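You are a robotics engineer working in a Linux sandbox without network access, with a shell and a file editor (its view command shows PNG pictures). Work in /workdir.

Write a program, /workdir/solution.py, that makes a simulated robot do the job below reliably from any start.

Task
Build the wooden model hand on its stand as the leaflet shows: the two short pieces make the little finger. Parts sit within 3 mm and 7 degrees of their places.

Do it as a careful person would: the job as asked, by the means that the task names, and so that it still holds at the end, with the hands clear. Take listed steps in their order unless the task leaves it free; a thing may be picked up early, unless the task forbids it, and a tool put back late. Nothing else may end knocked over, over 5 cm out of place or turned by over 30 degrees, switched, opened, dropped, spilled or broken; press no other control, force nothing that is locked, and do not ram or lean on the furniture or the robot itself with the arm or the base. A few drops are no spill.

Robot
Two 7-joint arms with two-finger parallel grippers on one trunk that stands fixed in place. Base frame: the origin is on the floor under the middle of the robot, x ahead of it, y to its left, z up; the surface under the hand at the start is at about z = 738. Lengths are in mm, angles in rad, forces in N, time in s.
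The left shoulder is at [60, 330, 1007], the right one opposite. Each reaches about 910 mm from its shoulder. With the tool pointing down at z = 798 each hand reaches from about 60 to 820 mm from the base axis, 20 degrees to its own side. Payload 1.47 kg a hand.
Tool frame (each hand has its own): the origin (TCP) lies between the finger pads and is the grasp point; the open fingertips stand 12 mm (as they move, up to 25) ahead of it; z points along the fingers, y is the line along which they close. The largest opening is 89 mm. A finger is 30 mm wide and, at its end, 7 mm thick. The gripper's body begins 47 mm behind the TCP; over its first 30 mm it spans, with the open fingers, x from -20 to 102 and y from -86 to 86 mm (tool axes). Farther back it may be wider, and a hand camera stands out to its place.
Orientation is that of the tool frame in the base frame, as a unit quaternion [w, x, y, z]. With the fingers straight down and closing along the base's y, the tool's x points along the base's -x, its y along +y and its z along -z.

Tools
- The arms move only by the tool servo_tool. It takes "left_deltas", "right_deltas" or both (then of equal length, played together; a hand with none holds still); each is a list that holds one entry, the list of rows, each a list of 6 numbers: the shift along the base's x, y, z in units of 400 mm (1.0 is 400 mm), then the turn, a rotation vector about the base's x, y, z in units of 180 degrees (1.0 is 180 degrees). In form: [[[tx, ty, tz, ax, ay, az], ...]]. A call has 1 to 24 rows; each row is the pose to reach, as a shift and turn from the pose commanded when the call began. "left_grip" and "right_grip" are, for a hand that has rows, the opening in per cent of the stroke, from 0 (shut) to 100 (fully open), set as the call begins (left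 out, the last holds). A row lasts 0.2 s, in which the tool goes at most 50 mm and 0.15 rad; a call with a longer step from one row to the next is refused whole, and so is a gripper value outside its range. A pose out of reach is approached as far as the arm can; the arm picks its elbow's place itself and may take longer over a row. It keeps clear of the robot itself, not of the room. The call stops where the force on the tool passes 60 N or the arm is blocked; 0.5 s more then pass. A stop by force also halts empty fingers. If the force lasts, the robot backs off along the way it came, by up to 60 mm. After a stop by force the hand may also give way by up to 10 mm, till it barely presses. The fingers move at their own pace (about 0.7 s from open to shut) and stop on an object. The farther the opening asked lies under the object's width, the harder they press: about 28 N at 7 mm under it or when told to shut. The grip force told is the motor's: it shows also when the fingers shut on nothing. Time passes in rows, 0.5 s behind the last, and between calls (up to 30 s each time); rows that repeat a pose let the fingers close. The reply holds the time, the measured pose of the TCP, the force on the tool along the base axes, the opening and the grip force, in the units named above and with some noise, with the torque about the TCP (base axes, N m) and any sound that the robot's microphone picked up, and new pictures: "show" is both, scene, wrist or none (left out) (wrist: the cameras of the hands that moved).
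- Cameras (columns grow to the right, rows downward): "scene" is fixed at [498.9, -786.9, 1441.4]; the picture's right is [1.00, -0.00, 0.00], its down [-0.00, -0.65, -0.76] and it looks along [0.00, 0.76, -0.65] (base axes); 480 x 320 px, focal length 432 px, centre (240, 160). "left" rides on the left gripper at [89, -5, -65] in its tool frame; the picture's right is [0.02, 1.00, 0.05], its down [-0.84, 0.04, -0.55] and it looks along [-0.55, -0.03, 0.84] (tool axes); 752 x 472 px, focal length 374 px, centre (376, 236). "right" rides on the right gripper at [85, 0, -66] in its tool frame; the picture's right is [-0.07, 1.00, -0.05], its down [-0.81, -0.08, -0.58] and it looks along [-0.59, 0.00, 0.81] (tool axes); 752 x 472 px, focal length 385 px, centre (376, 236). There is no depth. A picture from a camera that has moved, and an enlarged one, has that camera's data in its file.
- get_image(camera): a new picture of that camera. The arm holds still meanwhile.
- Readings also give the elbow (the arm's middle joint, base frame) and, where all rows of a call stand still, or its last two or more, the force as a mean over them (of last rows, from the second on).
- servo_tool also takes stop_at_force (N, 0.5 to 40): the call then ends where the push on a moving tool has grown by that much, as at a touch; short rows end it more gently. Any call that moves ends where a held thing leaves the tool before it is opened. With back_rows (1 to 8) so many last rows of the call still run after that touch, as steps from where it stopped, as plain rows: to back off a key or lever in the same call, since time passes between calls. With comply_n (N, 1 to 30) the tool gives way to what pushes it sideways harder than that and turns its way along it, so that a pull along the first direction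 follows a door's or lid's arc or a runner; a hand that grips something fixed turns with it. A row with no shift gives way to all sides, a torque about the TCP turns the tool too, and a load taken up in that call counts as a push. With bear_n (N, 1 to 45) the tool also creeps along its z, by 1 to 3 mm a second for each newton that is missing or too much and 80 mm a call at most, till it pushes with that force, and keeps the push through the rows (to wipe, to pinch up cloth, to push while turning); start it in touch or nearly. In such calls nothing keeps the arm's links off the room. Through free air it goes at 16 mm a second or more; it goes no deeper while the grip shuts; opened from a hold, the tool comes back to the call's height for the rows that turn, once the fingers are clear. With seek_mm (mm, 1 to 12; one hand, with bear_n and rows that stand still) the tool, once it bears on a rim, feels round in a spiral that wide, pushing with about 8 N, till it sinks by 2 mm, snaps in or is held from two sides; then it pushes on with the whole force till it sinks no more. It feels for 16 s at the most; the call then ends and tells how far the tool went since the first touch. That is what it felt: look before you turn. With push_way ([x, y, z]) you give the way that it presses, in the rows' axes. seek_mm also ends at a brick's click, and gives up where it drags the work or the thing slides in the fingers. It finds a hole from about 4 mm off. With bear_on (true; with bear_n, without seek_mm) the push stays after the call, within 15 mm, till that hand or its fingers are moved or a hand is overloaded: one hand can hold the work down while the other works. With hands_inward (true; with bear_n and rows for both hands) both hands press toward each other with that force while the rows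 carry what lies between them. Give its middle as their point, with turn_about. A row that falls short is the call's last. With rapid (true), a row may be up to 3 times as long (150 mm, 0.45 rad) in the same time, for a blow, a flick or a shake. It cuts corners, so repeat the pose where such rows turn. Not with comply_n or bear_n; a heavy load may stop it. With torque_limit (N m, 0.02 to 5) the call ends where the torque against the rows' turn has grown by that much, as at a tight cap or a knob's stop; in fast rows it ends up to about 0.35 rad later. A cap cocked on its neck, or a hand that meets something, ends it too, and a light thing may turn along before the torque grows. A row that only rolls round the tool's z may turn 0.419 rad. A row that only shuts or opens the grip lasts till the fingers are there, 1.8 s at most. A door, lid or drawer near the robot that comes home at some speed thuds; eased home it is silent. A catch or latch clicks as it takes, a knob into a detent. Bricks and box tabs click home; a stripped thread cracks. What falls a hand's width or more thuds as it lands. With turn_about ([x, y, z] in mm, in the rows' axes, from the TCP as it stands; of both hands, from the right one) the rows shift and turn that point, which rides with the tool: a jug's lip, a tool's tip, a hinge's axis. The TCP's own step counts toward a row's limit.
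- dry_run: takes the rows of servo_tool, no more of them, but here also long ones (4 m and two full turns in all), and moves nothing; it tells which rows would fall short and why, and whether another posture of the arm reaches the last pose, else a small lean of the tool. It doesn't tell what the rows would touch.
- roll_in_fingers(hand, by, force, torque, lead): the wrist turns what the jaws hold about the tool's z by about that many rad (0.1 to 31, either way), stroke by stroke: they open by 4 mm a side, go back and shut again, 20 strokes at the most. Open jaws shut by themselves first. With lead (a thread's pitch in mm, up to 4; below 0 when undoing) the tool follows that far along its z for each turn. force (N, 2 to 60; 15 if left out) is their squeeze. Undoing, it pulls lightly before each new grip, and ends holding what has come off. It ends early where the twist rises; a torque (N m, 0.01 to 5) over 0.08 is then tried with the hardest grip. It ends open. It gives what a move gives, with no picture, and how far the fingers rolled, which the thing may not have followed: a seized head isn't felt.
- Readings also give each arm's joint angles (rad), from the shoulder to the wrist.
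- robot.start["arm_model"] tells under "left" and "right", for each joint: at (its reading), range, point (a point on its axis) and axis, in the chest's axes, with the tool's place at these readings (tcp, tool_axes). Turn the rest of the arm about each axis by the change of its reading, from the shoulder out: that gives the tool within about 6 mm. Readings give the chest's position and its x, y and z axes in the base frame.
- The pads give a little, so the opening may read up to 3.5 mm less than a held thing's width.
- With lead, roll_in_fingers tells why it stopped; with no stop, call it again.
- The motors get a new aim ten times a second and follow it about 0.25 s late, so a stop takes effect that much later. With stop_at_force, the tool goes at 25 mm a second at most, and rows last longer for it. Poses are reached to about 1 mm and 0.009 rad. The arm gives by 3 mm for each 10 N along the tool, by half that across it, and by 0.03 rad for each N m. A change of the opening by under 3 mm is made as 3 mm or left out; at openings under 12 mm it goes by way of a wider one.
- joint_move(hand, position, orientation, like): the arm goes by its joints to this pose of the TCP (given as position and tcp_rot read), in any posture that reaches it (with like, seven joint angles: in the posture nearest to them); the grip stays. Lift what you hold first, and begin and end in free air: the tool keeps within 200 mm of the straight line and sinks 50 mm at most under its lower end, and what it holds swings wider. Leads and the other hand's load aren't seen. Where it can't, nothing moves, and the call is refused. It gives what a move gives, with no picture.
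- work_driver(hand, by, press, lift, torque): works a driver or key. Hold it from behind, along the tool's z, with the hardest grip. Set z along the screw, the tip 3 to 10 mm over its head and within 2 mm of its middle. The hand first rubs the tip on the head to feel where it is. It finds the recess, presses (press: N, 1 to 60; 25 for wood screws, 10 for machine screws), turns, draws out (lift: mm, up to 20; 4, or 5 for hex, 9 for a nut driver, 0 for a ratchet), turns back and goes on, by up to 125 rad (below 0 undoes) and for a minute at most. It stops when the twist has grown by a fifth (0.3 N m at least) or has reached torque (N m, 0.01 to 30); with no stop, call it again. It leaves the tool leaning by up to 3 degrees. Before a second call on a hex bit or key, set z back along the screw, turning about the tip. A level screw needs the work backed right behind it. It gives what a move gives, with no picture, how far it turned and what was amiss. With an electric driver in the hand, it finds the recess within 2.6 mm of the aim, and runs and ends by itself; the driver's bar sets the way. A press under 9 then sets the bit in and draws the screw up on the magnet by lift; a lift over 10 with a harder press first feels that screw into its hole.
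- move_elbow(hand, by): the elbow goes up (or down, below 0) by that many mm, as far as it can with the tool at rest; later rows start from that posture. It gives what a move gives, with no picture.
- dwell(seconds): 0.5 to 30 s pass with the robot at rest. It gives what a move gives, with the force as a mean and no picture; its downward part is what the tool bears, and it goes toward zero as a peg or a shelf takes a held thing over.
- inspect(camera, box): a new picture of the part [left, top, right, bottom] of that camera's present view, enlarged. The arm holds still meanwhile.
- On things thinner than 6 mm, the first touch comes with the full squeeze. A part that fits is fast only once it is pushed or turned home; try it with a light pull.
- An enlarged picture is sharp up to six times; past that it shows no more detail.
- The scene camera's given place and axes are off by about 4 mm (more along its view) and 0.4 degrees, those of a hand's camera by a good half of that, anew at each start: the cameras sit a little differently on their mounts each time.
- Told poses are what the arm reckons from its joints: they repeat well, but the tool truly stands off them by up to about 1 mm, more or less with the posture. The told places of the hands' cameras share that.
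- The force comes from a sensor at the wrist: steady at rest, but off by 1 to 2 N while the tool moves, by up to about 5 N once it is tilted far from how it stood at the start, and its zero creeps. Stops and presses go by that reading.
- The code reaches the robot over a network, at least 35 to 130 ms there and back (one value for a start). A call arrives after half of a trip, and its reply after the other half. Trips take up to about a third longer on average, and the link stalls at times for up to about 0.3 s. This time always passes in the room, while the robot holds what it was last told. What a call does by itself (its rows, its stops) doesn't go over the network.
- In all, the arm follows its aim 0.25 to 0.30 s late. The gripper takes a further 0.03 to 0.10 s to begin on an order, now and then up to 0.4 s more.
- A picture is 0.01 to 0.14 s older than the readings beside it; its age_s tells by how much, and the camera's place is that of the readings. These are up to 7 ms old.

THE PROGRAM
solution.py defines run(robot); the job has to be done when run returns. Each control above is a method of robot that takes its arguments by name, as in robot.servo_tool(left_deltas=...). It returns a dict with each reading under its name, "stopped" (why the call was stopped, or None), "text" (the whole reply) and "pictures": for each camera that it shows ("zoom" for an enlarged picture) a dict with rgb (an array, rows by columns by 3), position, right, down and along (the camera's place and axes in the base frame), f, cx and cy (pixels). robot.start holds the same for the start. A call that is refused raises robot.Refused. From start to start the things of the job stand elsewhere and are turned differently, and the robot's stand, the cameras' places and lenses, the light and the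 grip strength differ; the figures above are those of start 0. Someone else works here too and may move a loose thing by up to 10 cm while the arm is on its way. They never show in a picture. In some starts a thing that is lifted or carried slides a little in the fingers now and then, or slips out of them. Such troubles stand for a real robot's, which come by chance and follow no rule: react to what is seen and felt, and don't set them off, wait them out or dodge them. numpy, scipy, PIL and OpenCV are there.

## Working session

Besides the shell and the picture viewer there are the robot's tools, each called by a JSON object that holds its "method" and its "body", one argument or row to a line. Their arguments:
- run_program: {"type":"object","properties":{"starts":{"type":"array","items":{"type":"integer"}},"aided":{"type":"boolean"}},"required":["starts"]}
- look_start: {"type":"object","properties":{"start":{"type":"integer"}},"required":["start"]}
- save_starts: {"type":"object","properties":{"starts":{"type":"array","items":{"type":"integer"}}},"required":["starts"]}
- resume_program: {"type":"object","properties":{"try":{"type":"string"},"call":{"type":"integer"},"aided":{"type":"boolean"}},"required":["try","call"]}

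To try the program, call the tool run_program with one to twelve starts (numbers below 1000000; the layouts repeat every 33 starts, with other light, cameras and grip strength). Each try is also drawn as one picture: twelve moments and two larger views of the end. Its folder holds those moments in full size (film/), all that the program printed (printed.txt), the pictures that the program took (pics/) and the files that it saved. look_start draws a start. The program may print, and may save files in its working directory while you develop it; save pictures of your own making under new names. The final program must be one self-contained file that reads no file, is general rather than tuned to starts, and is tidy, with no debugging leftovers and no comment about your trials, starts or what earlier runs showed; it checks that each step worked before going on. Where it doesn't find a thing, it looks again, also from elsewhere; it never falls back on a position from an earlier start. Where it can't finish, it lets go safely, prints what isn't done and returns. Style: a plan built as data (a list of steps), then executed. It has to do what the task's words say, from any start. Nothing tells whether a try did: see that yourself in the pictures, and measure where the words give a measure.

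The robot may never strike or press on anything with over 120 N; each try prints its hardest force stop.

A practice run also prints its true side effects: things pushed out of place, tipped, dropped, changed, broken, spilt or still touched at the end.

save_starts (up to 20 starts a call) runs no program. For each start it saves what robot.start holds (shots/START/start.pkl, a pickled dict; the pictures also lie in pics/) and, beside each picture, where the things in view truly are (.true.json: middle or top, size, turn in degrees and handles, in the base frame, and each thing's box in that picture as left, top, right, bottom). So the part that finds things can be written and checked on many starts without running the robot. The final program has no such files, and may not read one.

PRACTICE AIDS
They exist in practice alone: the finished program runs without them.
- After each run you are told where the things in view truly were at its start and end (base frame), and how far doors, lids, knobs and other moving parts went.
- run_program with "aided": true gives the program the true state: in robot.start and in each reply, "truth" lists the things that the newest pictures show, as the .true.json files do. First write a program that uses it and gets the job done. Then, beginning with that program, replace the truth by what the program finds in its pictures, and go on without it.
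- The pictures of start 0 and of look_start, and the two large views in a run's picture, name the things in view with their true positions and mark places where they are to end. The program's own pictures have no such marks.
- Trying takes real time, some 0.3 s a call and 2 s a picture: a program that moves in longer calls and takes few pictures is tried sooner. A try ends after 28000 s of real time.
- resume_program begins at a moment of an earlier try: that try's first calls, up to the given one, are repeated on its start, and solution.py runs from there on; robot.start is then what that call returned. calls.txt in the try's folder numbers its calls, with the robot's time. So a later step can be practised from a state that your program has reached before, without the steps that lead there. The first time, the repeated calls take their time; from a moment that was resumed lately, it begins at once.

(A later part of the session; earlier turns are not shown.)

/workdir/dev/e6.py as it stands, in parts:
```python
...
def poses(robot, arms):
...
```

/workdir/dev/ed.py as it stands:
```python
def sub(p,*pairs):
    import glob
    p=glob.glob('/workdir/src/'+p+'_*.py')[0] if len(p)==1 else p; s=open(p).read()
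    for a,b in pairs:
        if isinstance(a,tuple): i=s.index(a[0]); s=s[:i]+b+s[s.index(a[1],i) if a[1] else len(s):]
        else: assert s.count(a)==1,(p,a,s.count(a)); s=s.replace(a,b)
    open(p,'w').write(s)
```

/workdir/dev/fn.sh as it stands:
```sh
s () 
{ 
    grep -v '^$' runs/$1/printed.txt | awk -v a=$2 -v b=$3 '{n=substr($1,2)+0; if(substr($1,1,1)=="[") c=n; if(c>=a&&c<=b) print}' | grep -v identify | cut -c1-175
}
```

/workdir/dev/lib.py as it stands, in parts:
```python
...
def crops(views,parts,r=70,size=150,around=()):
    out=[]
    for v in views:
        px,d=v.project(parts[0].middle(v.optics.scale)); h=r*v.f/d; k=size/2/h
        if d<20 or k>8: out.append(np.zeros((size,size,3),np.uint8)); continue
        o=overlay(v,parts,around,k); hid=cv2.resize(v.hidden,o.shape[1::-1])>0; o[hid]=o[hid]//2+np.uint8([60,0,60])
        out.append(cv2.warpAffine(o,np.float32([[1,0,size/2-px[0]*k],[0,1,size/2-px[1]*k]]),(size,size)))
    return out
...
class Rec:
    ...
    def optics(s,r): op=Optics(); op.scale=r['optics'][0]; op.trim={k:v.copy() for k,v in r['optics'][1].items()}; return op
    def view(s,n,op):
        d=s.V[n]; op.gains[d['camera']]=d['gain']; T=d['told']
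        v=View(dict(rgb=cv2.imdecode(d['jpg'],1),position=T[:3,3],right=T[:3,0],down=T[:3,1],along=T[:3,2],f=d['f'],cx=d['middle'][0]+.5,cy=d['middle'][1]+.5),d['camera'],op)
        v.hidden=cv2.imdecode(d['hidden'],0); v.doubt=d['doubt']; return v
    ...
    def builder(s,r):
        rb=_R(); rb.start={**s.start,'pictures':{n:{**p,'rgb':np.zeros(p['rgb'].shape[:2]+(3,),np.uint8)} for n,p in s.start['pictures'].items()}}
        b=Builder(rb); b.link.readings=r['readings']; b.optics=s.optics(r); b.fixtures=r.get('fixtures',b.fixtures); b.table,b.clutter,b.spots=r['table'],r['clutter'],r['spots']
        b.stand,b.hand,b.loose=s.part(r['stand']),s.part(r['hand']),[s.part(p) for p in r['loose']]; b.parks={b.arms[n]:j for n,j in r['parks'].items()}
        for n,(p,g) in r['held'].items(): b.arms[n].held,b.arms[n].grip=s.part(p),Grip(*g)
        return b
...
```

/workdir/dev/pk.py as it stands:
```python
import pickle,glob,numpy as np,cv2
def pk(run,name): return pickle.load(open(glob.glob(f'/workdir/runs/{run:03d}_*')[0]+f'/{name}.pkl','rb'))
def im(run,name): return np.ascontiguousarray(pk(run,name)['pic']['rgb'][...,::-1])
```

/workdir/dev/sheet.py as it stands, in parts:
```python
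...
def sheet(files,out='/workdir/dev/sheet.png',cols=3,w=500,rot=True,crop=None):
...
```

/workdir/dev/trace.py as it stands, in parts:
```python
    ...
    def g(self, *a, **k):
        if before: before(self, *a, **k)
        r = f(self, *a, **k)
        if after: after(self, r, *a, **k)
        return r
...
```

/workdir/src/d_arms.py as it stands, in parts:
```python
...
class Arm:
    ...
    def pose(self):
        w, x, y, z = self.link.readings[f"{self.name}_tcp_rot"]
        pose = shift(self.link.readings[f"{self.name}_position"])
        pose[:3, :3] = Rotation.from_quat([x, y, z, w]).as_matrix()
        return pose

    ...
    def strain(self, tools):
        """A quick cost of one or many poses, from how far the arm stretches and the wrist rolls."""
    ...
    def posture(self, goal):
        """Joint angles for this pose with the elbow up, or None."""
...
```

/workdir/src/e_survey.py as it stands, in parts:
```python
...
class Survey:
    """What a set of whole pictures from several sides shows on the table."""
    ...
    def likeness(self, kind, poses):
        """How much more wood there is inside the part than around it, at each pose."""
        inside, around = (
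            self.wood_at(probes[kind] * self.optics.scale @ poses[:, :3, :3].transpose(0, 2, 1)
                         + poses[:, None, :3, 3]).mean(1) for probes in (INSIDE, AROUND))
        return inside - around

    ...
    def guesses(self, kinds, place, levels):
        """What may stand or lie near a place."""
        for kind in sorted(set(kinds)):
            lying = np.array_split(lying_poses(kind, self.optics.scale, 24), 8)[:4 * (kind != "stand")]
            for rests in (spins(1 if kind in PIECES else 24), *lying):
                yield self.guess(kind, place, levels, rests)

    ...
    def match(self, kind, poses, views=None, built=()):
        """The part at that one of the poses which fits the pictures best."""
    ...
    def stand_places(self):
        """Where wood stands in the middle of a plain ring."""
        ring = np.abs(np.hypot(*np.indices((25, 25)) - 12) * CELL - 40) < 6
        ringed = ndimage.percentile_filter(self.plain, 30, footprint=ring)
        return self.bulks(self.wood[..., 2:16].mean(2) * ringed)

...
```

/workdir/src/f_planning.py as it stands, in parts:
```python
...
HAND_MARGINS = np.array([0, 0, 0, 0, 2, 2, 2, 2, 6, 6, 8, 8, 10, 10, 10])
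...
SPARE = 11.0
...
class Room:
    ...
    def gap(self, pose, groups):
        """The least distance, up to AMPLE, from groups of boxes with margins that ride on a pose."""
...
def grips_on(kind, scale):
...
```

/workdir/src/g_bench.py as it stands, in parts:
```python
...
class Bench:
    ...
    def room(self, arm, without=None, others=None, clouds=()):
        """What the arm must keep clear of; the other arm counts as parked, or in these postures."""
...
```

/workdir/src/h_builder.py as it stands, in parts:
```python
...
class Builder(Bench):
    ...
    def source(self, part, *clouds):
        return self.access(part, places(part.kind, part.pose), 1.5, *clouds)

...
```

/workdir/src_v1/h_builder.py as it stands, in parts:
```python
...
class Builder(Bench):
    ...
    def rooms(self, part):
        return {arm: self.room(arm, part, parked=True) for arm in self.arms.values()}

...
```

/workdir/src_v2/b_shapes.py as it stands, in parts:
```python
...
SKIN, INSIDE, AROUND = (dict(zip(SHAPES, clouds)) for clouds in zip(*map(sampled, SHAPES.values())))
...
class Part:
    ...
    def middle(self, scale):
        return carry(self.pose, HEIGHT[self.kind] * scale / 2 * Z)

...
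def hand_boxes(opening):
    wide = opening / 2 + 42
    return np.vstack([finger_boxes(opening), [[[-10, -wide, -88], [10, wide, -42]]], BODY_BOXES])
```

{"method": "run_program", "body": {
  "starts": [199,201,210,205,216,219,218,222]
}}

```text
start 199: the program ran to its end; ended at 595 s after 433 calls; force stops 0; side effects: none; picture: runs/019_start199/film.png
truly, at the start (base frame, mm): wrist stand middle [583.0, -74.0, 769.0], turned 137.0 degrees; wooden palm middle [808.0, -209.0, 786.0], turned -64.0 degrees; long finger joint middle [641.0, -185.0, 761.0], turned -13.0 degrees; long fingertip middle [612.0, 256.0, 762.0], turned -70.0 degrees; long finger joint middle [446.0, -55.0, 761.0], turned 114.0 degrees; long fingertip middle [647.0, 87.0, 762.0], turned 178.0 degrees; long finger joint middle [455.0, 181.0, 761.0], turned 26.0 degrees; long fingertip middle [738.0, -139.0, 762.0], turned -29.0 degrees; short finger joint middle [526.0, -2.0, 754.0], turned 14.0 degrees; short fingertip middle [487.0, 204.0, 755.0], turned -9.0 degrees; thick thumb middle [739.0, 9.0, 765.0], turned -178.0 degrees; peg board middle [527.0, 101.0, 746.0], turned -54.0 degrees; grooved post middle [772.0, -322.0, 818.0], turned -82.0 degrees
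truly, at the end (base frame, mm): wrist stand middle [583.0, -74.0, 769.0], turned 137.0 degrees; wooden palm middle [578.0, -69.0, 835.0], turned -43.0 degrees; long finger joint middle [575.0, -66.0, 898.0], turned -70.0 degrees; long fingertip middle [575.0, -66.0, 936.0], turned -97.0 degrees; long finger joint middle [558.0, -50.0, 893.0], turned 118.0 degrees; long fingertip middle [558.0, -50.0, 931.0], turned 166.0 degrees; long finger joint middle [592.0, -82.0, 894.0], turned -62.0 degrees; long fingertip middle [592.0, -82.0, 932.0], turned -87.0 degrees; short finger joint middle [609.0, -98.0, 881.0], turned -73.0 degrees; short fingertip middle [609.0, -98.0, 906.0], turned -97.0 degrees; thick thumb middle [531.0, -26.0, 847.0], turned -176.0 degrees; door lever middle [697.0, 703.0, 1016.0], turned to -0.0 degrees (shut 0.0, open 40.0)
truly, parts that move: door lever turns from 0 (shut) to 40 (open) degrees: -0 at the start, -0 to -0 on the way, -0 at the end

start 201: the program ran to its end; ended at 701 s after 473 calls; force stops 0; side effects: none; picture: runs/019_start201/film.png
truly, at the start (base frame, mm): wrist stand middle [626.0, -78.0, 767.0], turned 95.0 degrees; wooden palm middle [816.0, -179.0, 782.0], turned -96.0 degrees; long finger joint middle [574.0, 128.0, 771.0], turned 175.0 degrees; long fingertip middle [646.0, 326.0, 744.0], turned 41.0 degrees; long finger joint middle [552.0, 10.0, 759.0], turned 167.0 degrees; long fingertip middle [471.0, -34.0, 760.0], turned -100.0 degrees; long finger joint middle [517.0, 46.0, 771.0], turned -50.0 degrees; long fingertip middle [517.0, -12.0, 760.0], turned 1.0 degrees; short finger joint middle [638.0, 139.0, 754.0], turned -15.0 degrees; short fingertip middle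 [699.0, 88.0, 754.0], turned 124.0 degrees; thick thumb middle [712.0, 12.0, 764.0], turned 29.0 degrees; peg board middle [520.0, 102.0, 746.0], turned -46.0 degrees
truly, at the end (base frame, mm): wrist stand middle [626.0, -78.0, 767.0], turned 95.0 degrees; wooden palm middle [626.0, -71.0, 827.0], turned -85.0 degrees; long finger joint middle [624.0, -47.0, 879.0], turned 121.0 degrees; long fingertip middle [646.0, 326.0, 744.0], turned 41.0 degrees; long finger joint middle [627.0, -89.0, 880.0], turned -53.0 degrees; long fingertip middle [624.0, -47.0, 914.0], turned -110.0 degrees; long finger joint middle [626.0, -68.0, 884.0], turned 179.0 degrees; long fingertip middle [626.0, -68.0, 918.0], turned -129.0 degrees; short finger joint middle [629.0, -110.0, 868.0], turned -130.0 degrees; short fingertip middle [699.0, 88.0, 754.0], turned 124.0 degrees; thick thumb middle [621.0, -14.0, 837.0], turned 17.0 degrees; door lever middle [649.0, 734.0, 1017.0], turned to -0.0 degrees (shut 0.0, open 40.0)
truly, parts that move: door lever turns from 0 (shut) to 40 (open) degrees: -0 at the start, -0 to -0 on the way, -0 at the end; light switch rocker turns from -7 (shut) to 7 (open) degrees: 7 at the start, 7 to 7 on the way, 7 at the end

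start 210: the program ran to its end; ended at 372 s after 263 calls; force stops 0; side effects: none; picture: runs/019_start210/film.png
truly, at the start (base frame, mm): wrist stand middle [361.0, -129.0, 768.0], turned -70.0 degrees; wooden palm middle [545.0, -34.0, 783.0], turned -133.0 degrees; long finger joint middle [502.0, 188.0, 760.0], turned 111.0 degrees; long fingertip middle [620.0, 73.0, 746.0], turned -82.0 degrees; long finger joint middle [411.0, 71.0, 772.0], turned 162.0 degrees; long fingertip middle [368.0, 90.0, 761.0], turned 119.0 degrees; long finger joint middle [369.0, -24.0, 760.0], turned -32.0 degrees; long fingertip middle [327.0, 91.0, 761.0], turned 72.0 degrees; short finger joint middle [506.0, 106.0, 766.0], turned -59.0 degrees; short fingertip middle [511.0, -112.0, 755.0], turned 139.0 degrees; thick thumb middle [504.0, -159.0, 765.0], turned 136.0 degrees; peg board middle [492.0, 83.0, 747.0], turned -81.0 degrees; grooved post middle [463.0, -382.0, 820.0], turned -110.0 degrees; grooved post middle [521.0, -403.0, 820.0], turned -110.0 degrees; post holder middle [521.0, -403.0, 748.0], turned -110.0 degrees; leaflet middle [760.0, -103.0, 876.0], turned -90.0 degrees
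truly, at the end (base frame, mm): wrist stand middle [361.0, -129.0, 768.0], turned -70.0 degrees; wooden palm middle [364.0, -136.0, 827.0], turned 111.0 degrees; long finger joint middle [358.0, -119.0, 880.0], turned 57.0 degrees; long fingertip middle [373.0, -159.0, 914.0], turned -141.0 degrees; long finger joint middle [365.0, -139.0, 884.0], turned -133.0 degrees; long finger joint middle [372.0, -159.0, 879.0], turned 32.0 degrees; long fingertip middle [327.0, 91.0, 761.0], turned 72.0 degrees; short finger joint middle [350.0, -100.0, 869.0], turned -9.0 degrees; short fingertip middle [511.0, -112.0, 755.0], turned 139.0 degrees; thick thumb middle [384.0, -189.0, 838.0], turned -137.0 degrees; peg board middle [492.0, 83.0, 747.0], turned -81.0 degrees; grooved post middle [463.0, -382.0, 820.0], turned -110.0 degrees; leaflet middle [760.0, -103.0, 876.0], turned -90.0 degrees; grooved post middle [521.0, -403.0, 820.0], turned -110.0 degrees; peep sight middle [360.0, -457.0, 758.0], turned -70.0 degrees; post holder middle [521.0, -403.0, 748.0], turned -110.0 degrees
truly, parts that move: light switch rocker turns from -7 (shut) to 7 (open) degrees: 7 at the start, 7 to 7 on the way, 7 at the end

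start 205: the program ran to its end; ended at 507 s after 370 calls; force stops 0; side effects: none; picture: runs/019_start205/film.png
truly, at the start (base frame, mm): wrist stand middle [624.0, 70.0, 768.0], turned -33.0 degrees; wooden palm middle [842.0, 26.0, 783.0], turned -50.0 degrees; long finger joint middle [487.0, -44.0, 761.0], turned 115.0 degrees; long fingertip middle [478.0, 36.0, 762.0], turned 167.0 degrees; long finger joint middle [463.0, 170.0, 772.0], turned 98.0 degrees; long fingertip middle [584.0, -26.0, 762.0], turned 20.0 degrees; long finger joint middle [648.0, -28.0, 761.0], turned 34.0 degrees; long fingertip middle [722.0, 102.0, 762.0], turned -125.0 degrees; short finger joint middle [526.0, -91.0, 755.0], turned -5.0 degrees; short fingertip middle [541.0, 270.0, 756.0], turned 176.0 degrees; thick thumb middle [769.0, -183.0, 765.0], turned -19.0 degrees; peg board middle [418.0, 131.0, 747.0], turned -29.0 degrees; leaflet middle [783.0, 265.0, 862.0], turned -34.0 degrees
truly, at the end (base frame, mm): wrist stand middle [624.0, 70.0, 768.0], turned -33.0 degrees; wooden palm middle [618.0, 74.0, 827.0], turned -33.0 degrees; long finger joint middle [598.0, 87.0, 878.0], turned 127.0 degrees; long fingertip middle [616.0, 75.0, 917.0], turned 164.0 degrees; long finger joint middle [616.0, 75.0, 883.0], turned 65.0 degrees; long fingertip middle [598.0, 87.0, 912.0], turned 17.0 degrees; long finger joint middle [633.0, 64.0, 879.0], turned 1.0 degrees; long fingertip middle [633.0, 64.0, 913.0], turned -128.0 degrees; short finger joint middle [650.0, 53.0, 868.0], turned 8.0 degrees; short fingertip middle [650.0, 53.0, 890.0], turned 159.0 degrees; thick thumb middle [571.0, 105.0, 837.0], turned -23.0 degrees;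 light switch rocker middle [767.0, 507.0, 1191.0], turned to 7.0 degrees (shut -7.0, open 7.0); door lever middle [461.0, 784.0, 1019.0], turned to -0.0 degrees (shut 0.0, open 40.0)
truly, parts that move: door lever turns from 0 (shut) to 40 (open) degrees: -0 at the start, -0 to -0 on the way, -0 at the end; light switch rocker turns from -7 (shut) to 7 (open) degrees: 7 at the start, 7 to 7 on the way, 7 at the end

start 216: the program ran to its end; ended at 551 s after 380 calls; force stops 0; side effects: none; picture: runs/019_start216/film.png
truly, at the start (base frame, mm): wrist stand middle [516.0, -198.0, 765.0], turned -163.0 degrees; wooden palm middle [651.0, -295.0, 780.0], turned 174.0 degrees; long finger joint middle [325.0, -12.0, 757.0], turned -136.0 degrees; long fingertip middle [552.0, 217.0, 758.0], turned 87.0 degrees; long finger joint middle [387.0, -125.0, 757.0], turned -75.0 degrees; long fingertip middle [365.0, -83.0, 758.0], turned -46.0 degrees; long finger joint middle [316.0, 91.0, 757.0], turned -65.0 degrees; long fingertip middle [276.0, 49.0, 758.0], turned -24.0 degrees; short finger joint middle [497.0, -18.0, 752.0], turned -176.0 degrees; short fingertip middle [455.0, -243.0, 752.0], turned 96.0 degrees; thick thumb middle [671.0, -72.0, 762.0], turned 28.0 degrees; grooved post middle [632.0, -371.0, 817.0], turned -101.0 degrees; peg board middle [465.0, 70.0, 744.0], turned -66.0 degrees; grooved post middle [693.0, -382.0, 817.0], turned -101.0 degrees; post holder middle [693.0, -382.0, 745.0], turned -101.0 degrees; peep sight middle [693.0, -450.0, 758.0], turned -71.0 degrees
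truly, at the end (base frame, mm): wrist stand middle [516.0, -198.0, 765.0], turned -163.0 degrees; wooden palm middle [523.0, -195.0, 825.0], turned -162.0 degrees; long finger joint middle [506.0, -201.0, 878.0], turned -164.0 degrees; long fingertip middle [546.0, -187.0, 911.0], turned -16.0 degrees; long finger joint middle [526.0, -194.0, 882.0], turned -87.0 degrees; long fingertip middle [526.0, -194.0, 916.0], turned -74.0 degrees; long finger joint middle [546.0, -188.0, 877.0], turned -109.0 degrees; long fingertip middle [506.0, -201.0, 912.0], turned -65.0 degrees; short finger joint middle [486.0, -207.0, 866.0], turned 172.0 degrees; short fingertip middle [486.0, -207.0, 889.0], turned 145.0 degrees; thick thumb middle [578.0, -177.0, 835.0], turned 15.0 degrees; grooved post middle [632.0, -371.0, 817.0], turned -101.0 degrees; grooved post middle [693.0, -382.0, 817.0], turned -101.0 degrees; peep sight middle [693.0, -450.0, 758.0], turned -71.0 degrees; post holder middle [693.0, -382.0, 745.0], turned -101.0 degrees
truly, parts that move: light switch rocker turns from -7 (shut) to 7 (open) degrees: 7 at the start, 7 to 7 on the way, 7 at the end; door lever turns from 0 (shut) to 40 (open) degrees: -0 at the start, -0 to -0 on the way, -0 at the end

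start 219: the program ran to its end; ended at 453 s after 357 calls; force stops 0; side effects: none; picture: runs/019_start219/film.png
truly, at the start (base frame, mm): wrist stand middle [653.0, 139.0, 767.0], turned 156.0 degrees; wooden palm middle [514.0, 8.0, 783.0], turned -2.0 degrees; long finger joint middle [359.0, 42.0, 771.0], turned -152.0 degrees; long fingertip middle [386.0, 36.0, 772.0], turned 148.0 degrees; long finger joint middle [629.0, 29.0, 760.0], turned 127.0 degrees; long fingertip middle [554.0, 242.0, 761.0], turned -3.0 degrees; long finger joint middle [418.0, 40.0, 760.0], turned -21.0 degrees; long fingertip middle [415.0, 363.0, 761.0], turned 111.0 degrees; short finger joint middle [278.0, 119.0, 754.0], turned -129.0 degrees; short fingertip middle [388.0, 327.0, 755.0], turned 32.0 degrees; thick thumb middle [595.0, 219.0, 764.0], turned -81.0 degrees; leaflet middle [697.0, 341.0, 878.0], turned -33.0 degrees; peg board middle [399.0, 128.0, 747.0], turned -35.0 degrees; peep sight middle [769.0, -231.0, 758.0], turned 22.0 degrees
truly, at the end (base frame, mm): wrist stand middle [653.0, 139.0, 767.0], turned 156.0 degrees; wooden palm middle [647.0, 142.0, 826.0], turned -24.0 degrees; long finger joint middle [663.0, 134.0, 878.0], turned -160.0 degrees; long fingertip middle [625.0, 151.0, 912.0], turned 169.0 degrees; long finger joint middle [625.0, 151.0, 877.0], turned 140.0 degrees; long fingertip middle [663.0, 135.0, 912.0], turned -12.0 degrees; long finger joint middle [644.0, 143.0, 882.0], turned -15.0 degrees; long fingertip middle [644.0, 142.0, 916.0], turned 111.0 degrees; short finger joint middle [681.0, 126.0, 867.0], turned 72.0 degrees; short fingertip middle [681.0, 126.0, 889.0], turned 8.0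 degrees; thick thumb middle [595.0, 165.0, 837.0], turned -82.0 degrees; light switch rocker middle [701.0, 556.0, 1190.0], turned to 7.0 degrees (shut -7.0, open 7.0); leaflet middle [697.0, 341.0, 878.0], turned -33.0 degrees; door lever middle [387.0, 824.0, 1018.0], turned to -0.0 degrees (shut 0.0, open 40.0)
truly, parts that move: door lever turns from 0 (shut) to 40 (open) degrees: -0 at the start, -0 to -0 on the way, -0 at the end; light switch rocker turns from -7 (shut) to 7 (open) degrees: 7 at the start, 7 to 7 on the way, 7 at the end

start 218: the program ran to its end; ended at 713 s after 486 calls; force stops 0; side effects: none; picture: runs/019_start218/film.png
truly, at the start (base frame, mm): wrist stand middle [606.0, 148.0, 760.0], turned -53.0 degrees; wooden palm middle [688.0, 24.0, 776.0], turned -117.0 degrees; long finger joint middle [575.0, -22.0, 753.0], turned -59.0 degrees; long fingertip middle [532.0, 252.0, 754.0], turned -13.0 degrees; long finger joint middle [661.0, 254.0, 753.0], turned -155.0 degrees; long fingertip middle [470.0, 136.0, 754.0], turned 143.0 degrees; long finger joint middle [280.0, 208.0, 753.0], turned -40.0 degrees; long fingertip middle [425.0, 87.0, 754.0], turned -3.0 degrees; short finger joint middle [692.0, 133.0, 747.0], turned -102.0 degrees; short fingertip middle [397.0, 247.0, 759.0], turned -177.0 degrees; thick thumb middle [733.0, 214.0, 757.0], turned 74.0 degrees; peg board middle [416.0, 241.0, 739.0], turned -28.0 degrees; grooved post middle [799.0, -57.0, 813.0], turned -60.0 degrees; peep sight middle [805.0, -137.0, 753.0], turned 33.0 degrees
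truly, at the end (base frame, mm): wrist stand middle [606.0, 148.0, 760.0], turned -53.0 degrees; wooden palm middle [611.0, 142.0, 821.0], turned 127.0 degrees; long finger joint middle [626.0, 122.0, 874.0], turned -6.0 degrees; long fingertip middle [536.0, 251.0, 754.0], turned 8.0 degrees; long finger joint middle [613.0, 140.0, 879.0], turned -28.0 degrees; long fingertip middle [626.0, 122.0, 909.0], turned -176.0 degrees; long finger joint middle [599.0, 157.0, 875.0], turned 24.0 degrees; long fingertip middle [508.0, 61.0, 738.0], turned -139.0 degrees; short finger joint middle [587.0, 173.0, 863.0], turned -65.0 degrees; short fingertip middle [397.0, 247.0, 759.0], turned -177.0 degrees; thick thumb middle [646.0, 96.0, 832.0], turned 60.0 degrees; light switch rocker middle [689.0, 640.0, 1183.0], turned to 7.0 degrees (shut -7.0, open 7.0); peg board middle [416.0, 241.0, 739.0], turned -28.0 degrees; door lever middle [355.0, 883.0, 1011.0], turned to -0.0 degrees (shut 0.0, open 40.0)
truly, parts that move: light switch rocker turns from -7 (shut) to 7 (open) degrees: 7 at the start, 7 to 7 on the way, 7 at the end; door lever turns from 0 (shut) to 40 (open) degrees: -0 at the start, -0 to -0 on the way, -0 at the end

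start 222: the program ran to its end; ended at 711 s after 483 calls; force stops 0; side effects: none; picture: runs/019_start222/film.png
truly, at the start (base frame, mm): wrist stand middle [620.0, 200.0, 776.0], turned 151.0 degrees; wooden palm middle [818.0, 147.0, 792.0], turned 150.0 degrees; long finger joint middle [543.0, 80.0, 769.0], turned -81.0 degrees; long fingertip middle [451.0, 318.0, 769.0], turned -119.0 degrees; long finger joint middle [341.0, 213.0, 769.0], turned -33.0 degrees; long fingertip middle [576.0, 274.0, 769.0], turned 169.0 degrees; long finger joint middle [393.0, 234.0, 769.0], turned -134.0 degrees; long fingertip middle [453.0, 364.0, 769.0], turned 74.0 degrees; short finger joint middle [483.0, 121.0, 763.0], turned 98.0 degrees; short fingertip middle [739.0, 69.0, 763.0], turned 137.0 degrees; thick thumb middle [649.0, 12.0, 773.0], turned -108.0 degrees; peg board middle [485.0, 249.0, 755.0], turned -31.0 degrees; leaflet middle [774.0, 365.0, 879.0], turned -30.0 degrees
truly, at the end (base frame, mm): wrist stand middle [604.0, 207.0, 776.0], turned 148.0 degrees; wooden palm middle [610.0, 203.0, 836.0], turned 148.0 degrees; long finger joint middle [631.0, 190.0, 888.0], turned -83.0 degrees; long fingertip middle [613.0, 202.0, 928.0], turned -122.0 degrees; long finger joint middle [595.0, 213.0, 889.0], turned 54.0 degrees; long fingertip middle [596.0, 213.0, 924.0], turned 166.0 degrees; long finger joint middle [613.0, 202.0, 893.0], turned -152.0 degrees; long fingertip middle [631.0, 190.0, 923.0], turned 42.0 degrees; short finger joint middle [578.0, 224.0, 878.0], turned -62.0 degrees; short fingertip middle [577.0, 224.0, 900.0], turned 121.0 degrees; thick thumb middle [659.0, 172.0, 847.0], turned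 177.0 degrees; peg board middle [485.0, 249.0, 755.0], turned -31.0 degrees; light switch rocker middle [735.0, 626.0, 1199.0], turned to 7.0 degrees (shut -7.0, open 7.0)
truly, parts that move: light switch rocker turns from -7 (shut) to 7 (open) degrees: 7 at the start, 7 to 7 on the way, 7 at the end; door lever turns from 0 (shut) to 40 (open) degrees: -0 at the start, -0 to -0 on the way, -0 at the end
```

```bash
cd /workdir; python3 dev/sum.py 19
```

```text
== 019_start199 [433 t595 c161] END The hand is built. | surveys 1 merit 1.16 id 0.85@125 pick 0.83@186 held 0.34@408 base 0.79@228 sits 0.79@299 rests 1 watch 7
     [86 t188 c105]   STOP servo_tool 3 stopped in row 4 (left hand): force
     [96 t196 c106]   STOP servo_tool 3 stopped in row 2 (left hand): force
     [105 t201 c106]   STOP servo_tool 3 stopped in row 4 (left hand): force
     [114 t205 c106]   STOP servo_tool 3 stopped in row 3 (left hand): force
     [199 t304 c115]   STOP servo_tool 9 stopped in row 7 (left hand): force
     [200 t307 c115]   STOP servo_tool None stopped in row 2 (left hand): it sank and bears again, or is held from two sides; the comma
     [200 t307 c115]   SEEK
     [422 t559 c160]   STOP servo_tool 9 stopped in row 8 (right hand): force
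     [423 t577 c160]   SEEK
== 019_start201 [472 t702 c158] END Not done: ring finger's tip, little finger's tip | surveys 2 merit 0.88 id 0.84@83 pick 0.77@234 held 0.73@242 base 0.73@247 sits 0.12@392 rests 0 watch 1
     [118 t208 c65]   REFUSED joint_move was refused: it found no way there; nothing moved left [703.9, 15.9, 863.1] [0.374, 0.641, 0.0
     ring finger's tip: no grip on the long tip is in reach
     ring finger's tip: the stand is not in sight
     ring finger's tip: the stand is not in sight
     ring finger's tip: no grip on the long tip is in reach
     ring finger's tip: the stand is not in sight
     ring finger's tip: the stand is not in sight
== 019_start205 [370 t507 c93] END The hand is built. | surveys 1 merit 1.27 id 0.85@100 pick 0.74@103 held 0.61@356 base 0.79@84 sits 0.81@122 rests 0 watch 1
     [148 t242 c57]   STOP servo_tool 9 stopped in row 7 (left hand): force
     [149 t246 c57]   STOP servo_tool None stopped in row 2 (left hand): it sank and bears again, or is held from two sides; the comman
     [149 t246 c57]   SEEK
== 019_start210 [263 t372 c75] END Not done: middle finger's tip, ring finger's tip, little fin | surveys 1 merit 1.23 id 0.86@235 pick 0.80@238 held 0.73@220 base 0.66@181 sits 0.83@107 rests 0 watch 2
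     middle finger's tip: the left arm has no free way
     middle finger's tip: the left arm has no free way
     middle finger's tip: the left arm has no free way
     middle finger's tip: the left arm has no free way
     the left arm has no free way
== 019_start216 [380 t551 c170] END The hand is built. | surveys 1 merit 1.22 id 0.81@66 pick 0.82@69 held 0.45@356 base 0.82@251 sits 0.78@372 rests 0 watch 4
== 019_start218 [486 t713 c175] END Not done: middle finger's tip, ring finger's tip, little fin | surveys 3 merit 0.98 id 0.74@126 pick 0.52@129 held 0.51@140 base 0.67@145 sits 0.04@373 rests 0 watch 5
     [295 t417 c117]   STOP servo_tool None stopped in row 9 (left hand): the held thing left the tool; the commanded pose is now the m
     middle finger's tip: the long tip is no longer in the fingers
     middle finger's tip: the stand is not in sight
     middle finger's tip: the stand is not in sight
     [388 t558 c146]   STOP joint_move None stopped (left hand): the held thing left the tool; the commanded pose is now the measured o
     [388 t558 c146]   SOUND heard: thud
     middle finger's tip: the long tip is no longer in the fingers
     middle finger's tip: the stand is not in sight
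     [459 t671 c170]   STOP servo_tool None stopped in row 9 (left hand): the held thing left the tool; the commanded pose is now the m
     ... 11 middle finger's tip: the stand is not in sight
== 019_start219 [357 t453 c89] END The hand is built. | surveys 1 merit 1.22 id 0.89@60 pick 0.70@63 held 0.66@127 base 0.84@196 sits 0.86@317 rests 0 watch 3
== 019_start222 [483 t710 c205] END The hand is built. | surveys 2 merit 1.16 id 0.56@207 pick 0.50@101 held 0.39@147 base 0.39@117 sits 0.02@155 rests 0 watch 10
     [149 t260 c106]   STOP servo_tool 9 stopped in row 11 (left hand): force
     [150 t268 c106]   STOP servo_tool None stopped in row 2 (left hand): it sank and bears again, or is held from two sides; the comma
     [150 t268 c106]   SEEK
     thumb: the thumb is not on its seat
```

```bash
cd /workdir && source dev/fn.sh; s 019_start218 40 500 | cut -c1-160 | grep -v -E 'calibrate| near ' | awk 'NR<=14 || /CHOOSE|PUT|slid|STOP|SOUND|SURVEY|^[a-z]|^     [a-z]/' | uniq | awk '{k=$1 $4; if(k!=p || $4!="slid") print; p=k}'
```

```text
[61 t122 c60] SURVEY table 728.5 
     stand [606. 148. 760.] up 1.0 yaw 127 m0.00 s0.80 
     palm [685.  17. 777.] up 1.0 yaw -117 m1.26 s0.87 
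     thumb [733. 214. 758.] up 1.0 yaw -0 m1.40 s0.92 
     long tip [532. 252. 754.] up 1.0 yaw -0 m1.39 s0.90 
     long tip [471. 136. 754.] up 1.0 yaw 0 m1.38 s0.91 
     long joint [575. -23. 753.] up 1.0 yaw -0 m1.38 s0.90 
     long tip [425.  86. 754.] up 1.0 yaw 0 m1.37 s0.89 
     long joint [661. 253. 753.] up 1.0 yaw 0 m1.34 s0.86 
     short joint [693. 132. 747.] up 1.0 yaw 0 m1.31 s0.82 
     short tip [397. 247. 759.] up 1.0 yaw -0 m1.29 s0.85 
     long joint [280. 207. 753.] up 1.0 yaw 0 m0.98 s0.86
[61 t122 c64] CHOOSE palm left [685.  17. 731.] cost 0.0+1.8+0.4 tcp[ 0.   0.  60.6] z[ 0.  0. -1.] to [606. 148. 835.]
[71 t140 c64]   pick l palm 0.76 e125 d[-0.  -0.  -0.6] r[ 0.  -0.  -0.1]
[73 t145 c67]  PUT palm open -0.8 cost 0.4 tcp[606.6 148.4 836.2] z[-0.  0. -1.] x [ 0.6 -0.8 -0. ]
[89 t164 c68] CHOOSE thumb left [733. 214. 730.] cost 0.2+0.0+0.0 tcp[-5.5  0.  42.8] z[ 0.64 -0.   -0.77] to [646.  91. 848.]
[102 t179 c69]  PUT thumb open -0.4 cost 0.0 tcp[645.9  91.2 848.7] z[ 0.27  0.18 -0.95] x [ 0.9 -0.5  0.1]
[118 t194 c71] CHOOSE index finger's joint right [575. -23. 730.] cost 0.3+0.0+0.3 tcp[-9.1  0.  37.3] z[ 0.64 -0.   -0.77] to [624. 113. 889.]
[131 t212 c71]  PUT index finger's joint open -0.1 cost 0.3 tcp[624.4 113.  888.9] z[ 0.09  0.63 -0.77] x [0.1 0.8 0.6]
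[135 t215 c72]   slid lrs long joint 0.71 e33 d[0.2 0.1 0.6] r[ 0.4 -0.  -0. ] palm 0.80 e291 d[-0.7 -0.2 -0.3] r[-0.1  0.   0.3]
[140 t223 c75]   slid lrs long joint 0.61 e19 d[0.2 1.6 0.9] r[ 2.6 -0.1  0. ] palm 0.68 e129 d[ 0.2  0.3 -0.1] r[0.2 0.1 0. ]
[145 t230 c78]   slid lrs long joint 0.70 e28 d[ 0.4  1.  -0.8] r[ 2.  -0.2 -0. ] palm 0.67 e146 d[-0.3  0.2 -0.7] r[-0.   0.2 -0.3]
[149 t234 c82]   slid lrs long joint 0.65 e25 d[ 0.3  1.5 -1.3] r[ 2.5 -0.4  0. ] palm 0.68 e155 d[-0.   0.7 -1. ] r[ 0.1 -0.   0.3]
[152 t234 c84]   slid lrs long joint 0.69 e30 d[ 0.3  1.8 -1.5] r[ 2.9 -0.5  0. ] palm 0.68 e150 d[-0.   0.8 -1.1] r[ 0.1 -0.   0.3]
[156 t241 c87]   slid lrs long joint 0.57 e17 d[-0.  -1.3  1.4] r[-2.8  0.5  0. ] palm 0.68 e149 d[ 0.4 -0.5  1. ] r[-0.  -0.1 -0.2]
[159 t241 c90]   slid lrs long joint 0.59 e19 d[-0.  -1.4  1.4] r[-2.9  0.5  0. ] palm 0.67 e147 d[ 0.4 -0.4  0.9] r[-0.  -0.1 -0.2]
[166 t255 c96] CHOOSE middle finger's joint left [661. 253. 730.] cost 0.0+0.0+1.2 tcp[ 3.5  0.  37.3] z[ 0. -0. -1.] to [610. 142. 894.]
[179 t274 c97]  PUT middle finger's joint open -0.5 cost 1.2 tcp[610.3 142.6 894.1] z[ 0. -0. -1.] x [-0.6  0.8 -0. ]
[195 t291 c101] CHOOSE ring finger's joint left [280. 207. 730.] cost 0.6+0.5+1.2 tcp[-16.1   0.   36.5] z[ 0.64 -0.   -0.77] to [590. 169. 889.]
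[207 t312 c102]  PUT ring finger's joint open -0.8 cost 1.2 tcp[590.  169.  888.9] z[ 0.38 -0.52 -0.77] x [ 0.5 -0.6  0.6]
[223 t328 c110] CHOOSE little finger's joint left [693. 132. 730.] cost 2.4+0.6+1.5 tcp[-16.1   0.   32.1] z[ 0.64 -0.   -0.77] to [578. 186. 878.]
[235 t348 c111]  PUT little finger's joint open -0.7 cost 1.4 tcp[577.4 186.1 877.8] z[ 0.39 -0.51 -0.77] x [ 0.5 -0.6  0.6]
[252 t364 c112] CHOOSE index finger's tip right [471. 136. 730.] cost 0.2+0.0+0.4 tcp[-9.1  0.  37.8] z[ 0.64 -0.   -0.77] to [625. 113. 923.]
[265 t380 c113]  PUT index finger's tip open -0.7 cost 0.4 tcp[625.  113.4 923.4] z[ 0.08  0.64 -0.77] x [0.1 0.8 0.6]
[282 t399 c116] CHOOSE middle finger's tip left [532. 252. 730.] cost 0.0+0.0+1.1 tcp[ 3.5  0.  43.2] z[ 0. -0. -1.] to [611. 142. 935.]
[295 t417 c117]   STOP servo_tool None stopped in row 9 (left hand): the held thing left the tool; the commanded pose is now the measured one
middle finger's tip: the long tip is no longer in the fingers
middle finger's tip: the stand is not in sight
[375 t532 c143] SURVEY table 728.5 
     stand [606. 148. 760.] up 1.0 yaw 127 m0.79 s0.62 
     palm [606. 147. 821.] up 1.0 yaw 127 m1.14 s0.84 
     long tip [425.  86. 753.] up 1.0 yaw -0 m1.40 s0.92 
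     long tip [537. 250. 753.] up 1.0 yaw -0 m1.39 s0.90 
     short tip [397. 247. 758.] up 1.0 yaw -0 m1.39 s0.90
[375 t532 c145] CHOOSE middle finger's tip left [425.  86. 729.] cost 0.0+0.0+1.1 tcp[ 3.5  0.  43.2] z[ 0. -0. -1.] to [610. 141. 934.]
[387 t556 c145]  PUT middle finger's tip open -0.7 cost 1.1 tcp[610.2 141.4 933.9] z[ 0.  0. -1.] x [-0.6  0.8  0. ]
[388 t558 c146]   STOP joint_move None stopped (left hand): the held thing left the tool; the commanded pose is now the measured one
[388 t558 c146]   SOUND heard: thud
middle finger's tip: the long tip is no longer in the fingers
middle finger's tip: the stand is not in sight
[446 t646 c167] SURVEY table 728.5 
     stand [606. 147. 760.] up 1.0 yaw 127 m0.79 s0.64 
     palm [606. 147. 821.] up 1.0 yaw 127 m1.12 s0.85 
     long tip [466.  83. 753.] up 1.0 yaw 0 m1.41 s0.92 
     long tip [536. 250. 753.] up 1.0 yaw 0 m1.39 s0.90 
     short tip [397. 247. 758.] up 1.0 yaw -0 m1.38 s0.89
[446 t646 c169] CHOOSE middle finger's tip left [466.  83. 729.] cost 0.0+0.0+1.1 tcp[-3.5  0.  43.2] z[ 0. -0. -1.] to [610. 141. 934.]
[459 t671 c170]   STOP servo_tool None stopped in row 9 (left hand): the held thing left the tool; the commanded pose is now the measured one
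middle finger's tip: the long tip is no longer in the fingers
middle finger's tip: the stand is not in sight
```

View /workdir/runs/019_start218/film.png

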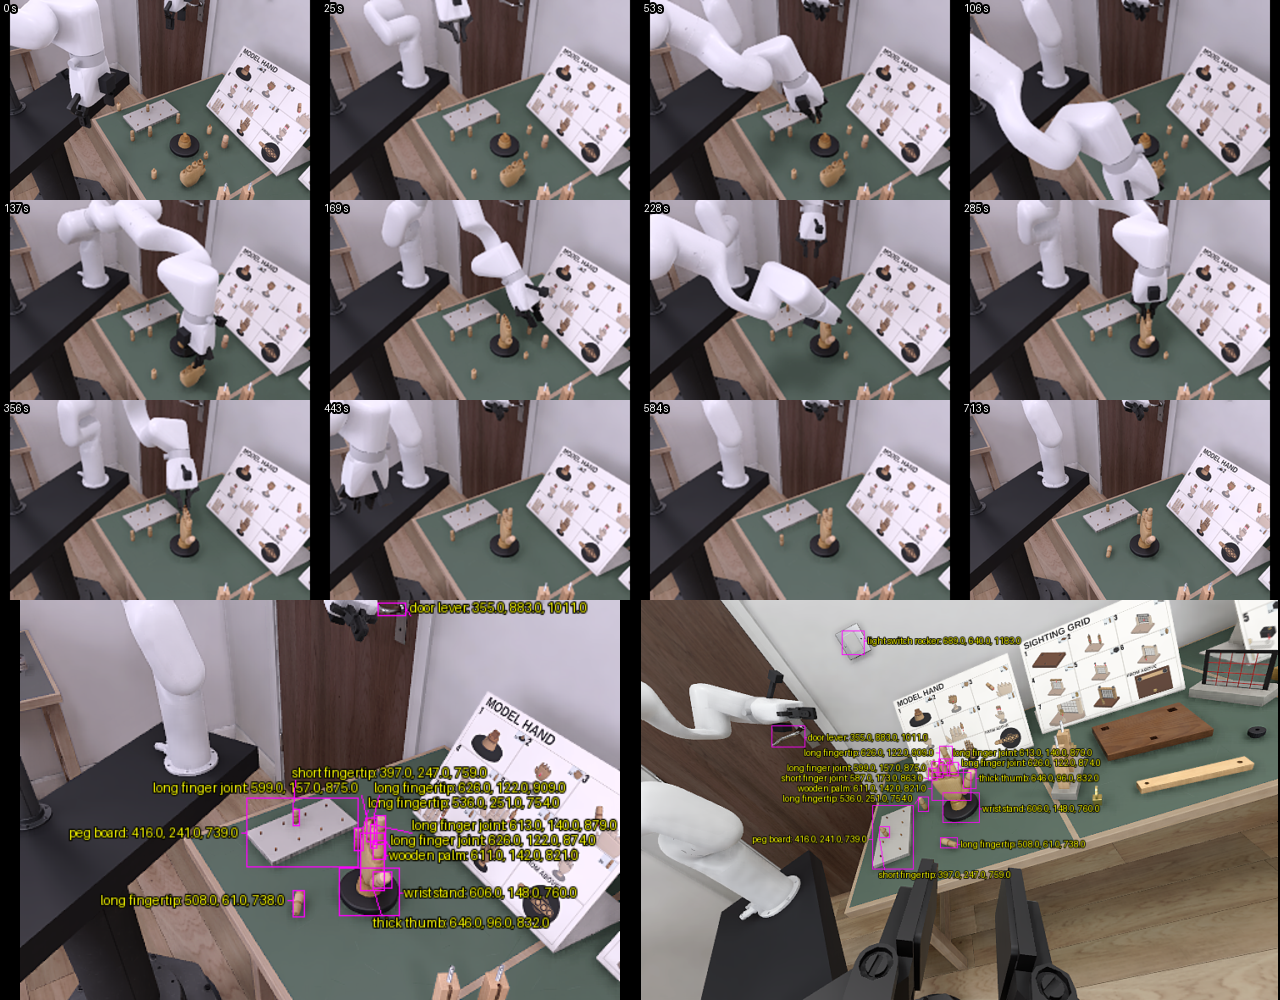

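```bash
cd /workdir && cat > dev/st.py <<'E'
import sys; sys.path.insert(0,'dev')
from lib import *
rows=[]
for run in sys.argv[1:]:
  R=Rec(run); st=[r for r in R.recs if r['who']=='state'][-1]; op=R.optics(st); p=st['stand'][1][:2,3]
  for t in [r for r in R.recs if r['who']=='tour'][1:5]:
    S=Survey([R.view(n,op) for n in t['views']],st['table']); P=S.stand_places(); d=np.linalg.norm(P-p,axis=1)
    G=[next(S.guesses(['stand'],q,[0])) for q in P]; g=G[d.argmin()]; m=S.match('stand',g.poses)
    print(run,t['n'],len(t['views']),d.argmin(),d.min().round(),'lik %.2f'%g.likeness,'off',np.linalg.norm(g.poses[0][:2,3]-p).round(),'merit %.2f'%m.merit,np.linalg.norm(m.pose[:2,3]-p).round(),'true lik %.2f'%S.likeness('stand',st['stand'][1][None])[0],np.round([x.likeness for x in G],2))
E
python3 dev/st.py 019_start218 019_start201; sed -n '290,297p' runs/019_start218/calls.txt | cut -c1-250
```

```text
019_start218 319 11 0 2.0 lik 0.41 off 12.0 merit 0.31 5.0 true lik 0.31 [0.41 0.47 0.2  0.47 0.43 0.05 0.01]
019_start218 342 11 0 2.0 lik 0.42 off 12.0 merit 0.32 6.0 true lik 0.33 [0.42 0.43 0.2  0.44 0.45 0.05]
019_start218 365 11 0 2.0 lik 0.42 off 9.0 merit 0.77 0.0 true lik 0.34 [0.42 0.44 0.19 0.45 0.45 0.09]
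019_start218 414 11 0 2.0 lik 0.41 off 10.0 merit 0.44 1.0 true lik 0.32 [0.41 0.43 0.21 0.46 0.45 0.39 0.05]
019_start201 337 11 0 2.0 lik 0.39 off 12.0 merit 0.28 9.0 true lik 0.30 [0.39 0.48 0.44 0.56 0.16 0.07 0.02]
019_start201 361 11 0 2.0 lik 0.39 off 12.0 merit 0.30 9.0 true lik 0.30 [0.39 0.45 0.54 0.42 0.24 0.16 0.07]
019_start201 385 11 0 2.0 lik 0.37 off 9.0 merit 0.79 0.0 true lik 0.29 [0.37 0.52 0.46 0.55 0.2  0.04 0.02]
019_start201 447 11 0 2.0 lik 0.40 off 12.0 merit 0.33 8.0 true lik 0.32 [0.4  0.46 0.43 0.54 0.18]
290 408.3 s inspect
291 409.6 s servo_tool
292 413.2 s servo_tool
293 413.3 s inspect
294 414.8 s servo_tool
295 416.9 s servo_tool
296 419.7 s joint_move
297 419.7 s get_image
```

```bash
cd /workdir && python3 - <<'E'
import sys; sys.path.insert(0,'dev')
from ed import sub
sub('b',('''BOX = {kind''','''AROUND["stand"] = AROUND["stand"][AROUND["stand"][:, 2] < 36]  # the palm may be on it
BOX = {kind'''))
E
python3 dev/st.py 019_start218 019_start201 | cut -c1-100
cat > dev/grip.py <<'E'
import sys; sys.path.insert(0,'dev')
from lib import *
R=Rec(sys.argv[1]); st=[r for r in R.recs if r['who']=='state'][-1]; b=R.builder(st)
t=[r for r in R.recs if r['who']=='tour'][0]; views=[R.view(n,b.optics) for n in t['views']]; S=Survey(views,b.table); m,back,right,half=S.leaflets[0]
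tip=[p for p in b.loose if not p.upright][0]; d=tip.middle(b.scale)[:2]-m
print(tip.middle(b.scale),'back',d@back,'station',d@right+half-15,'axis',tip.pose[:2,2]@right,tip.pose[:2,2]@back)
src=b.source(tip); arm=b.arms['left']; room=src.rooms[arm]; o=[]
for g in grips_on('long tip',b.scale):
    for pl in src.options:
        tool=pl.pose@g.tool; bx=hand_boxes(g.width+SPARE); gs=[room.gap(tool,[(bx[i:i+1],HAND_MARGINS[i:i+1])]) for i in range(len(bx))]
        o.append((round(min(gs),1),int(np.argmin(gs)),np.degrees(np.arccos(-g.tool[2,2])).round(),str(g.tool[:3,3]),str(tool[:3,2]),round(float(arm.strain(tool)),1),arm.posture(tool) is not None))
for x in sorted(o,reverse=True)[:6]: print(*x)
c=crops(views,[tip],90,200); cv2.imwrite('dev/sheet.png',np.vstack([np.hstack(c[:5]),np.hstack(c[5:10])]))
E
python3 dev/grip.py 019_start201
```

```text
019_start218 319 11 0 2.0 lik 0.68 off 8.0 merit 0.95 0.0 true lik 0.54 [0.68 0.69 0.2  0.67 0.51 0.
019_start218 342 11 0 2.0 lik 0.70 off 8.0 merit 0.95 0.0 true lik 0.55 [0.7  0.68 0.21 0.67 0.55 0.
019_start218 365 11 0 2.0 lik 0.70 off 8.0 merit 0.93 0.0 true lik 0.60 [0.7  0.67 0.19 0.69 0.51 0.
019_start218 414 11 0 2.0 lik 0.69 off 4.0 merit 0.96 0.0 true lik 0.57 [0.69 0.68 0.2  0.69 0.56 0.
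019_start201 337 11 0 2.0 lik 0.66 off 7.0 merit 0.90 0.0 true lik 0.58 [0.66 0.77 0.75 0.59 0.16 0.
019_start201 361 11 0 2.0 lik 0.65 off 7.0 merit 0.93 0.0 true lik 0.55 [0.65 0.74 0.58 0.69 0.24 0.
019_start201 385 11 0 2.0 lik 0.61 off 7.0 merit 0.93 0.0 true lik 0.56 [0.61 0.78 0.77 0.57 0.2  0.
019_start201 447 11 0 2.0 lik 0.70 off 2.0 merit 0.99 0.0 true lik 0.65 [0.7  0.74 0.71 0.57 0.19]
[ 899.05 -462.05  743.36] back -294.6888013972258 station 720.9794454507788 axis 0.9500568844724533 0.3106321610965249
-2.4 2 120.0 [-24.65   0.    15.75] [ 0.41 -0.24 -0.88] inf False
-2.6 3 60.0 [24.65  0.   20.93] [-0.45  0.27 -0.85] inf False
-2.6 2 60.0 [-24.65   0.    20.93] [-0.45  0.27 -0.85] inf False
-2.8 3 60.0 [24.65  0.   26.13] [-0.45  0.27 -0.85] inf False
-2.8 3 40.0 [23.06  0.   26.13] [-0.68  0.4  -0.62] inf False
-2.8 2 60.0 [-24.65   0.    26.13] [-0.45  0.27 -0.85] inf False
```

View /workdir/dev/sheet.png

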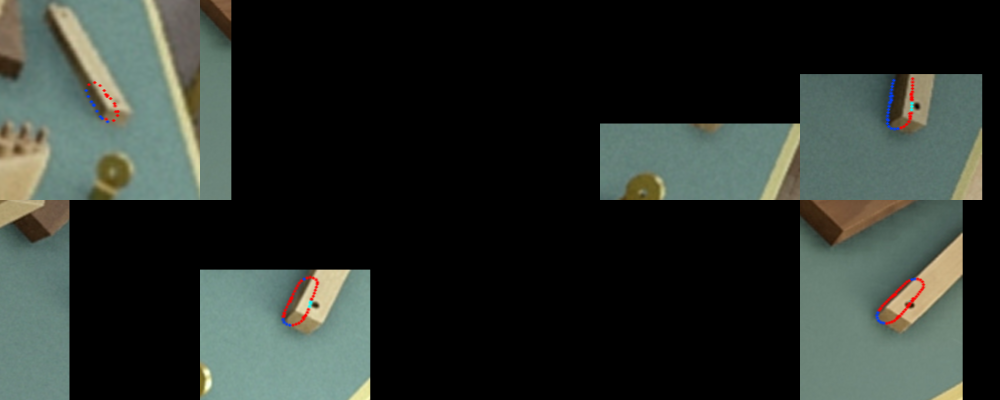

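```bash
cd /workdir && for s in 199 201 216 218 219 222 210 205; do echo == $s; grep -E ' near |NO VIEWS' runs/019_start$s/printed.txt | awk '{k=$1; if(k!=p){if(p)print b; m=0} if($NF+0>=m){m=$NF+0;b=$0} p=k} END{print b}' | cut -c1-120; done; grep -A12 SURVEY runs/019_start201/printed.txt | grep 'long tip' | grep -v '\[.* t' 
```

```text
== 199
[53 t122 c73]   near llr short tip [487. 203. 753.] True 0.88
[58 t130 c73]   near llr long joint [454. 179. 759.] True 0.84
== 201
[58 t130 c57]   near rrrl long tip [1014. -355.  743.] False 0.52
[71 t153 c58]   near llr long tip [647. 326. 744.] False 0.84
[401 t598 c147]   near rrrl long tip [ 974. -392.  744.] False 0.60
[408 t609 c148]   near rrrl long tip [ 899. -462.  743.] False 0.57
[415 t618 c149]   near rrrl long tip [ 997. -371.  743.] False 0.49
== 216
[54 t121 c60]   near llr long joint [315.  90. 756.] True 0.89
== 218
[56 t119 c58]   near llr long joint [280. 207. 753.] True 0.86
== 219

== 222
[50 t116 c54]   near llr long joint [341. 213. 768.] True 0.84
[198 t360 c148]   near llr long joint [341. 213. 768.] True 0.84
== 210

== 205

     long tip [517. -13. 760.] up 1.0 yaw -0 m1.40 s0.91 
     long tip [472. -35. 760.] up 1.0 yaw -0 m1.40 s0.92 
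     long tip [647. 326. 744.] up -0.0 yaw -148 m0.99 s0.84
     long tip [ 899. -462.  743.] up -0.0 yaw 60 m0.88 s0.57
ring finger's tip: no grip on the long tip is in reach
```

```bash
cd /workdir && sed -i "s/st=\[r for r in R.recs if r\['who'\]=='state'\]\[-1\]/st=[r for r in R.recs if r['who']=='state' and r['n']<=int(sys.argv[2])][-1]/" dev/grip.py && python3 dev/grip.py 019_start201 330
```

```text
[646.74 325.52 744.3 ] back 39.34122830293957 station -35.55593829376818 axis -0.9854049500290682 0.167699921814357
3.3 1 40.0 [23.06  0.   40.78] [ 0.41 -0.67 -0.62] 0.2 True
3.1 0 60.0 [-24.65   0.    35.58] [ 0.28 -0.45 -0.85] 0.6 True
0.6 1 60.0 [-21.15   0.    41.64] [ 0.28 -0.45 -0.85] 0.6 True
-0.2 0 60.0 [-21.15   0.    32.19] [ 0.28 -0.45 -0.85] 0.6 True
-0.9 11 75.0 [-20.03   0.    48.37] [ 0.15 -0.24 -0.96] 0.6 True
-2.7 1 60.0 [-17.65   0.    33.05] [ 0.28 -0.45 -0.85] 0.6 True
```

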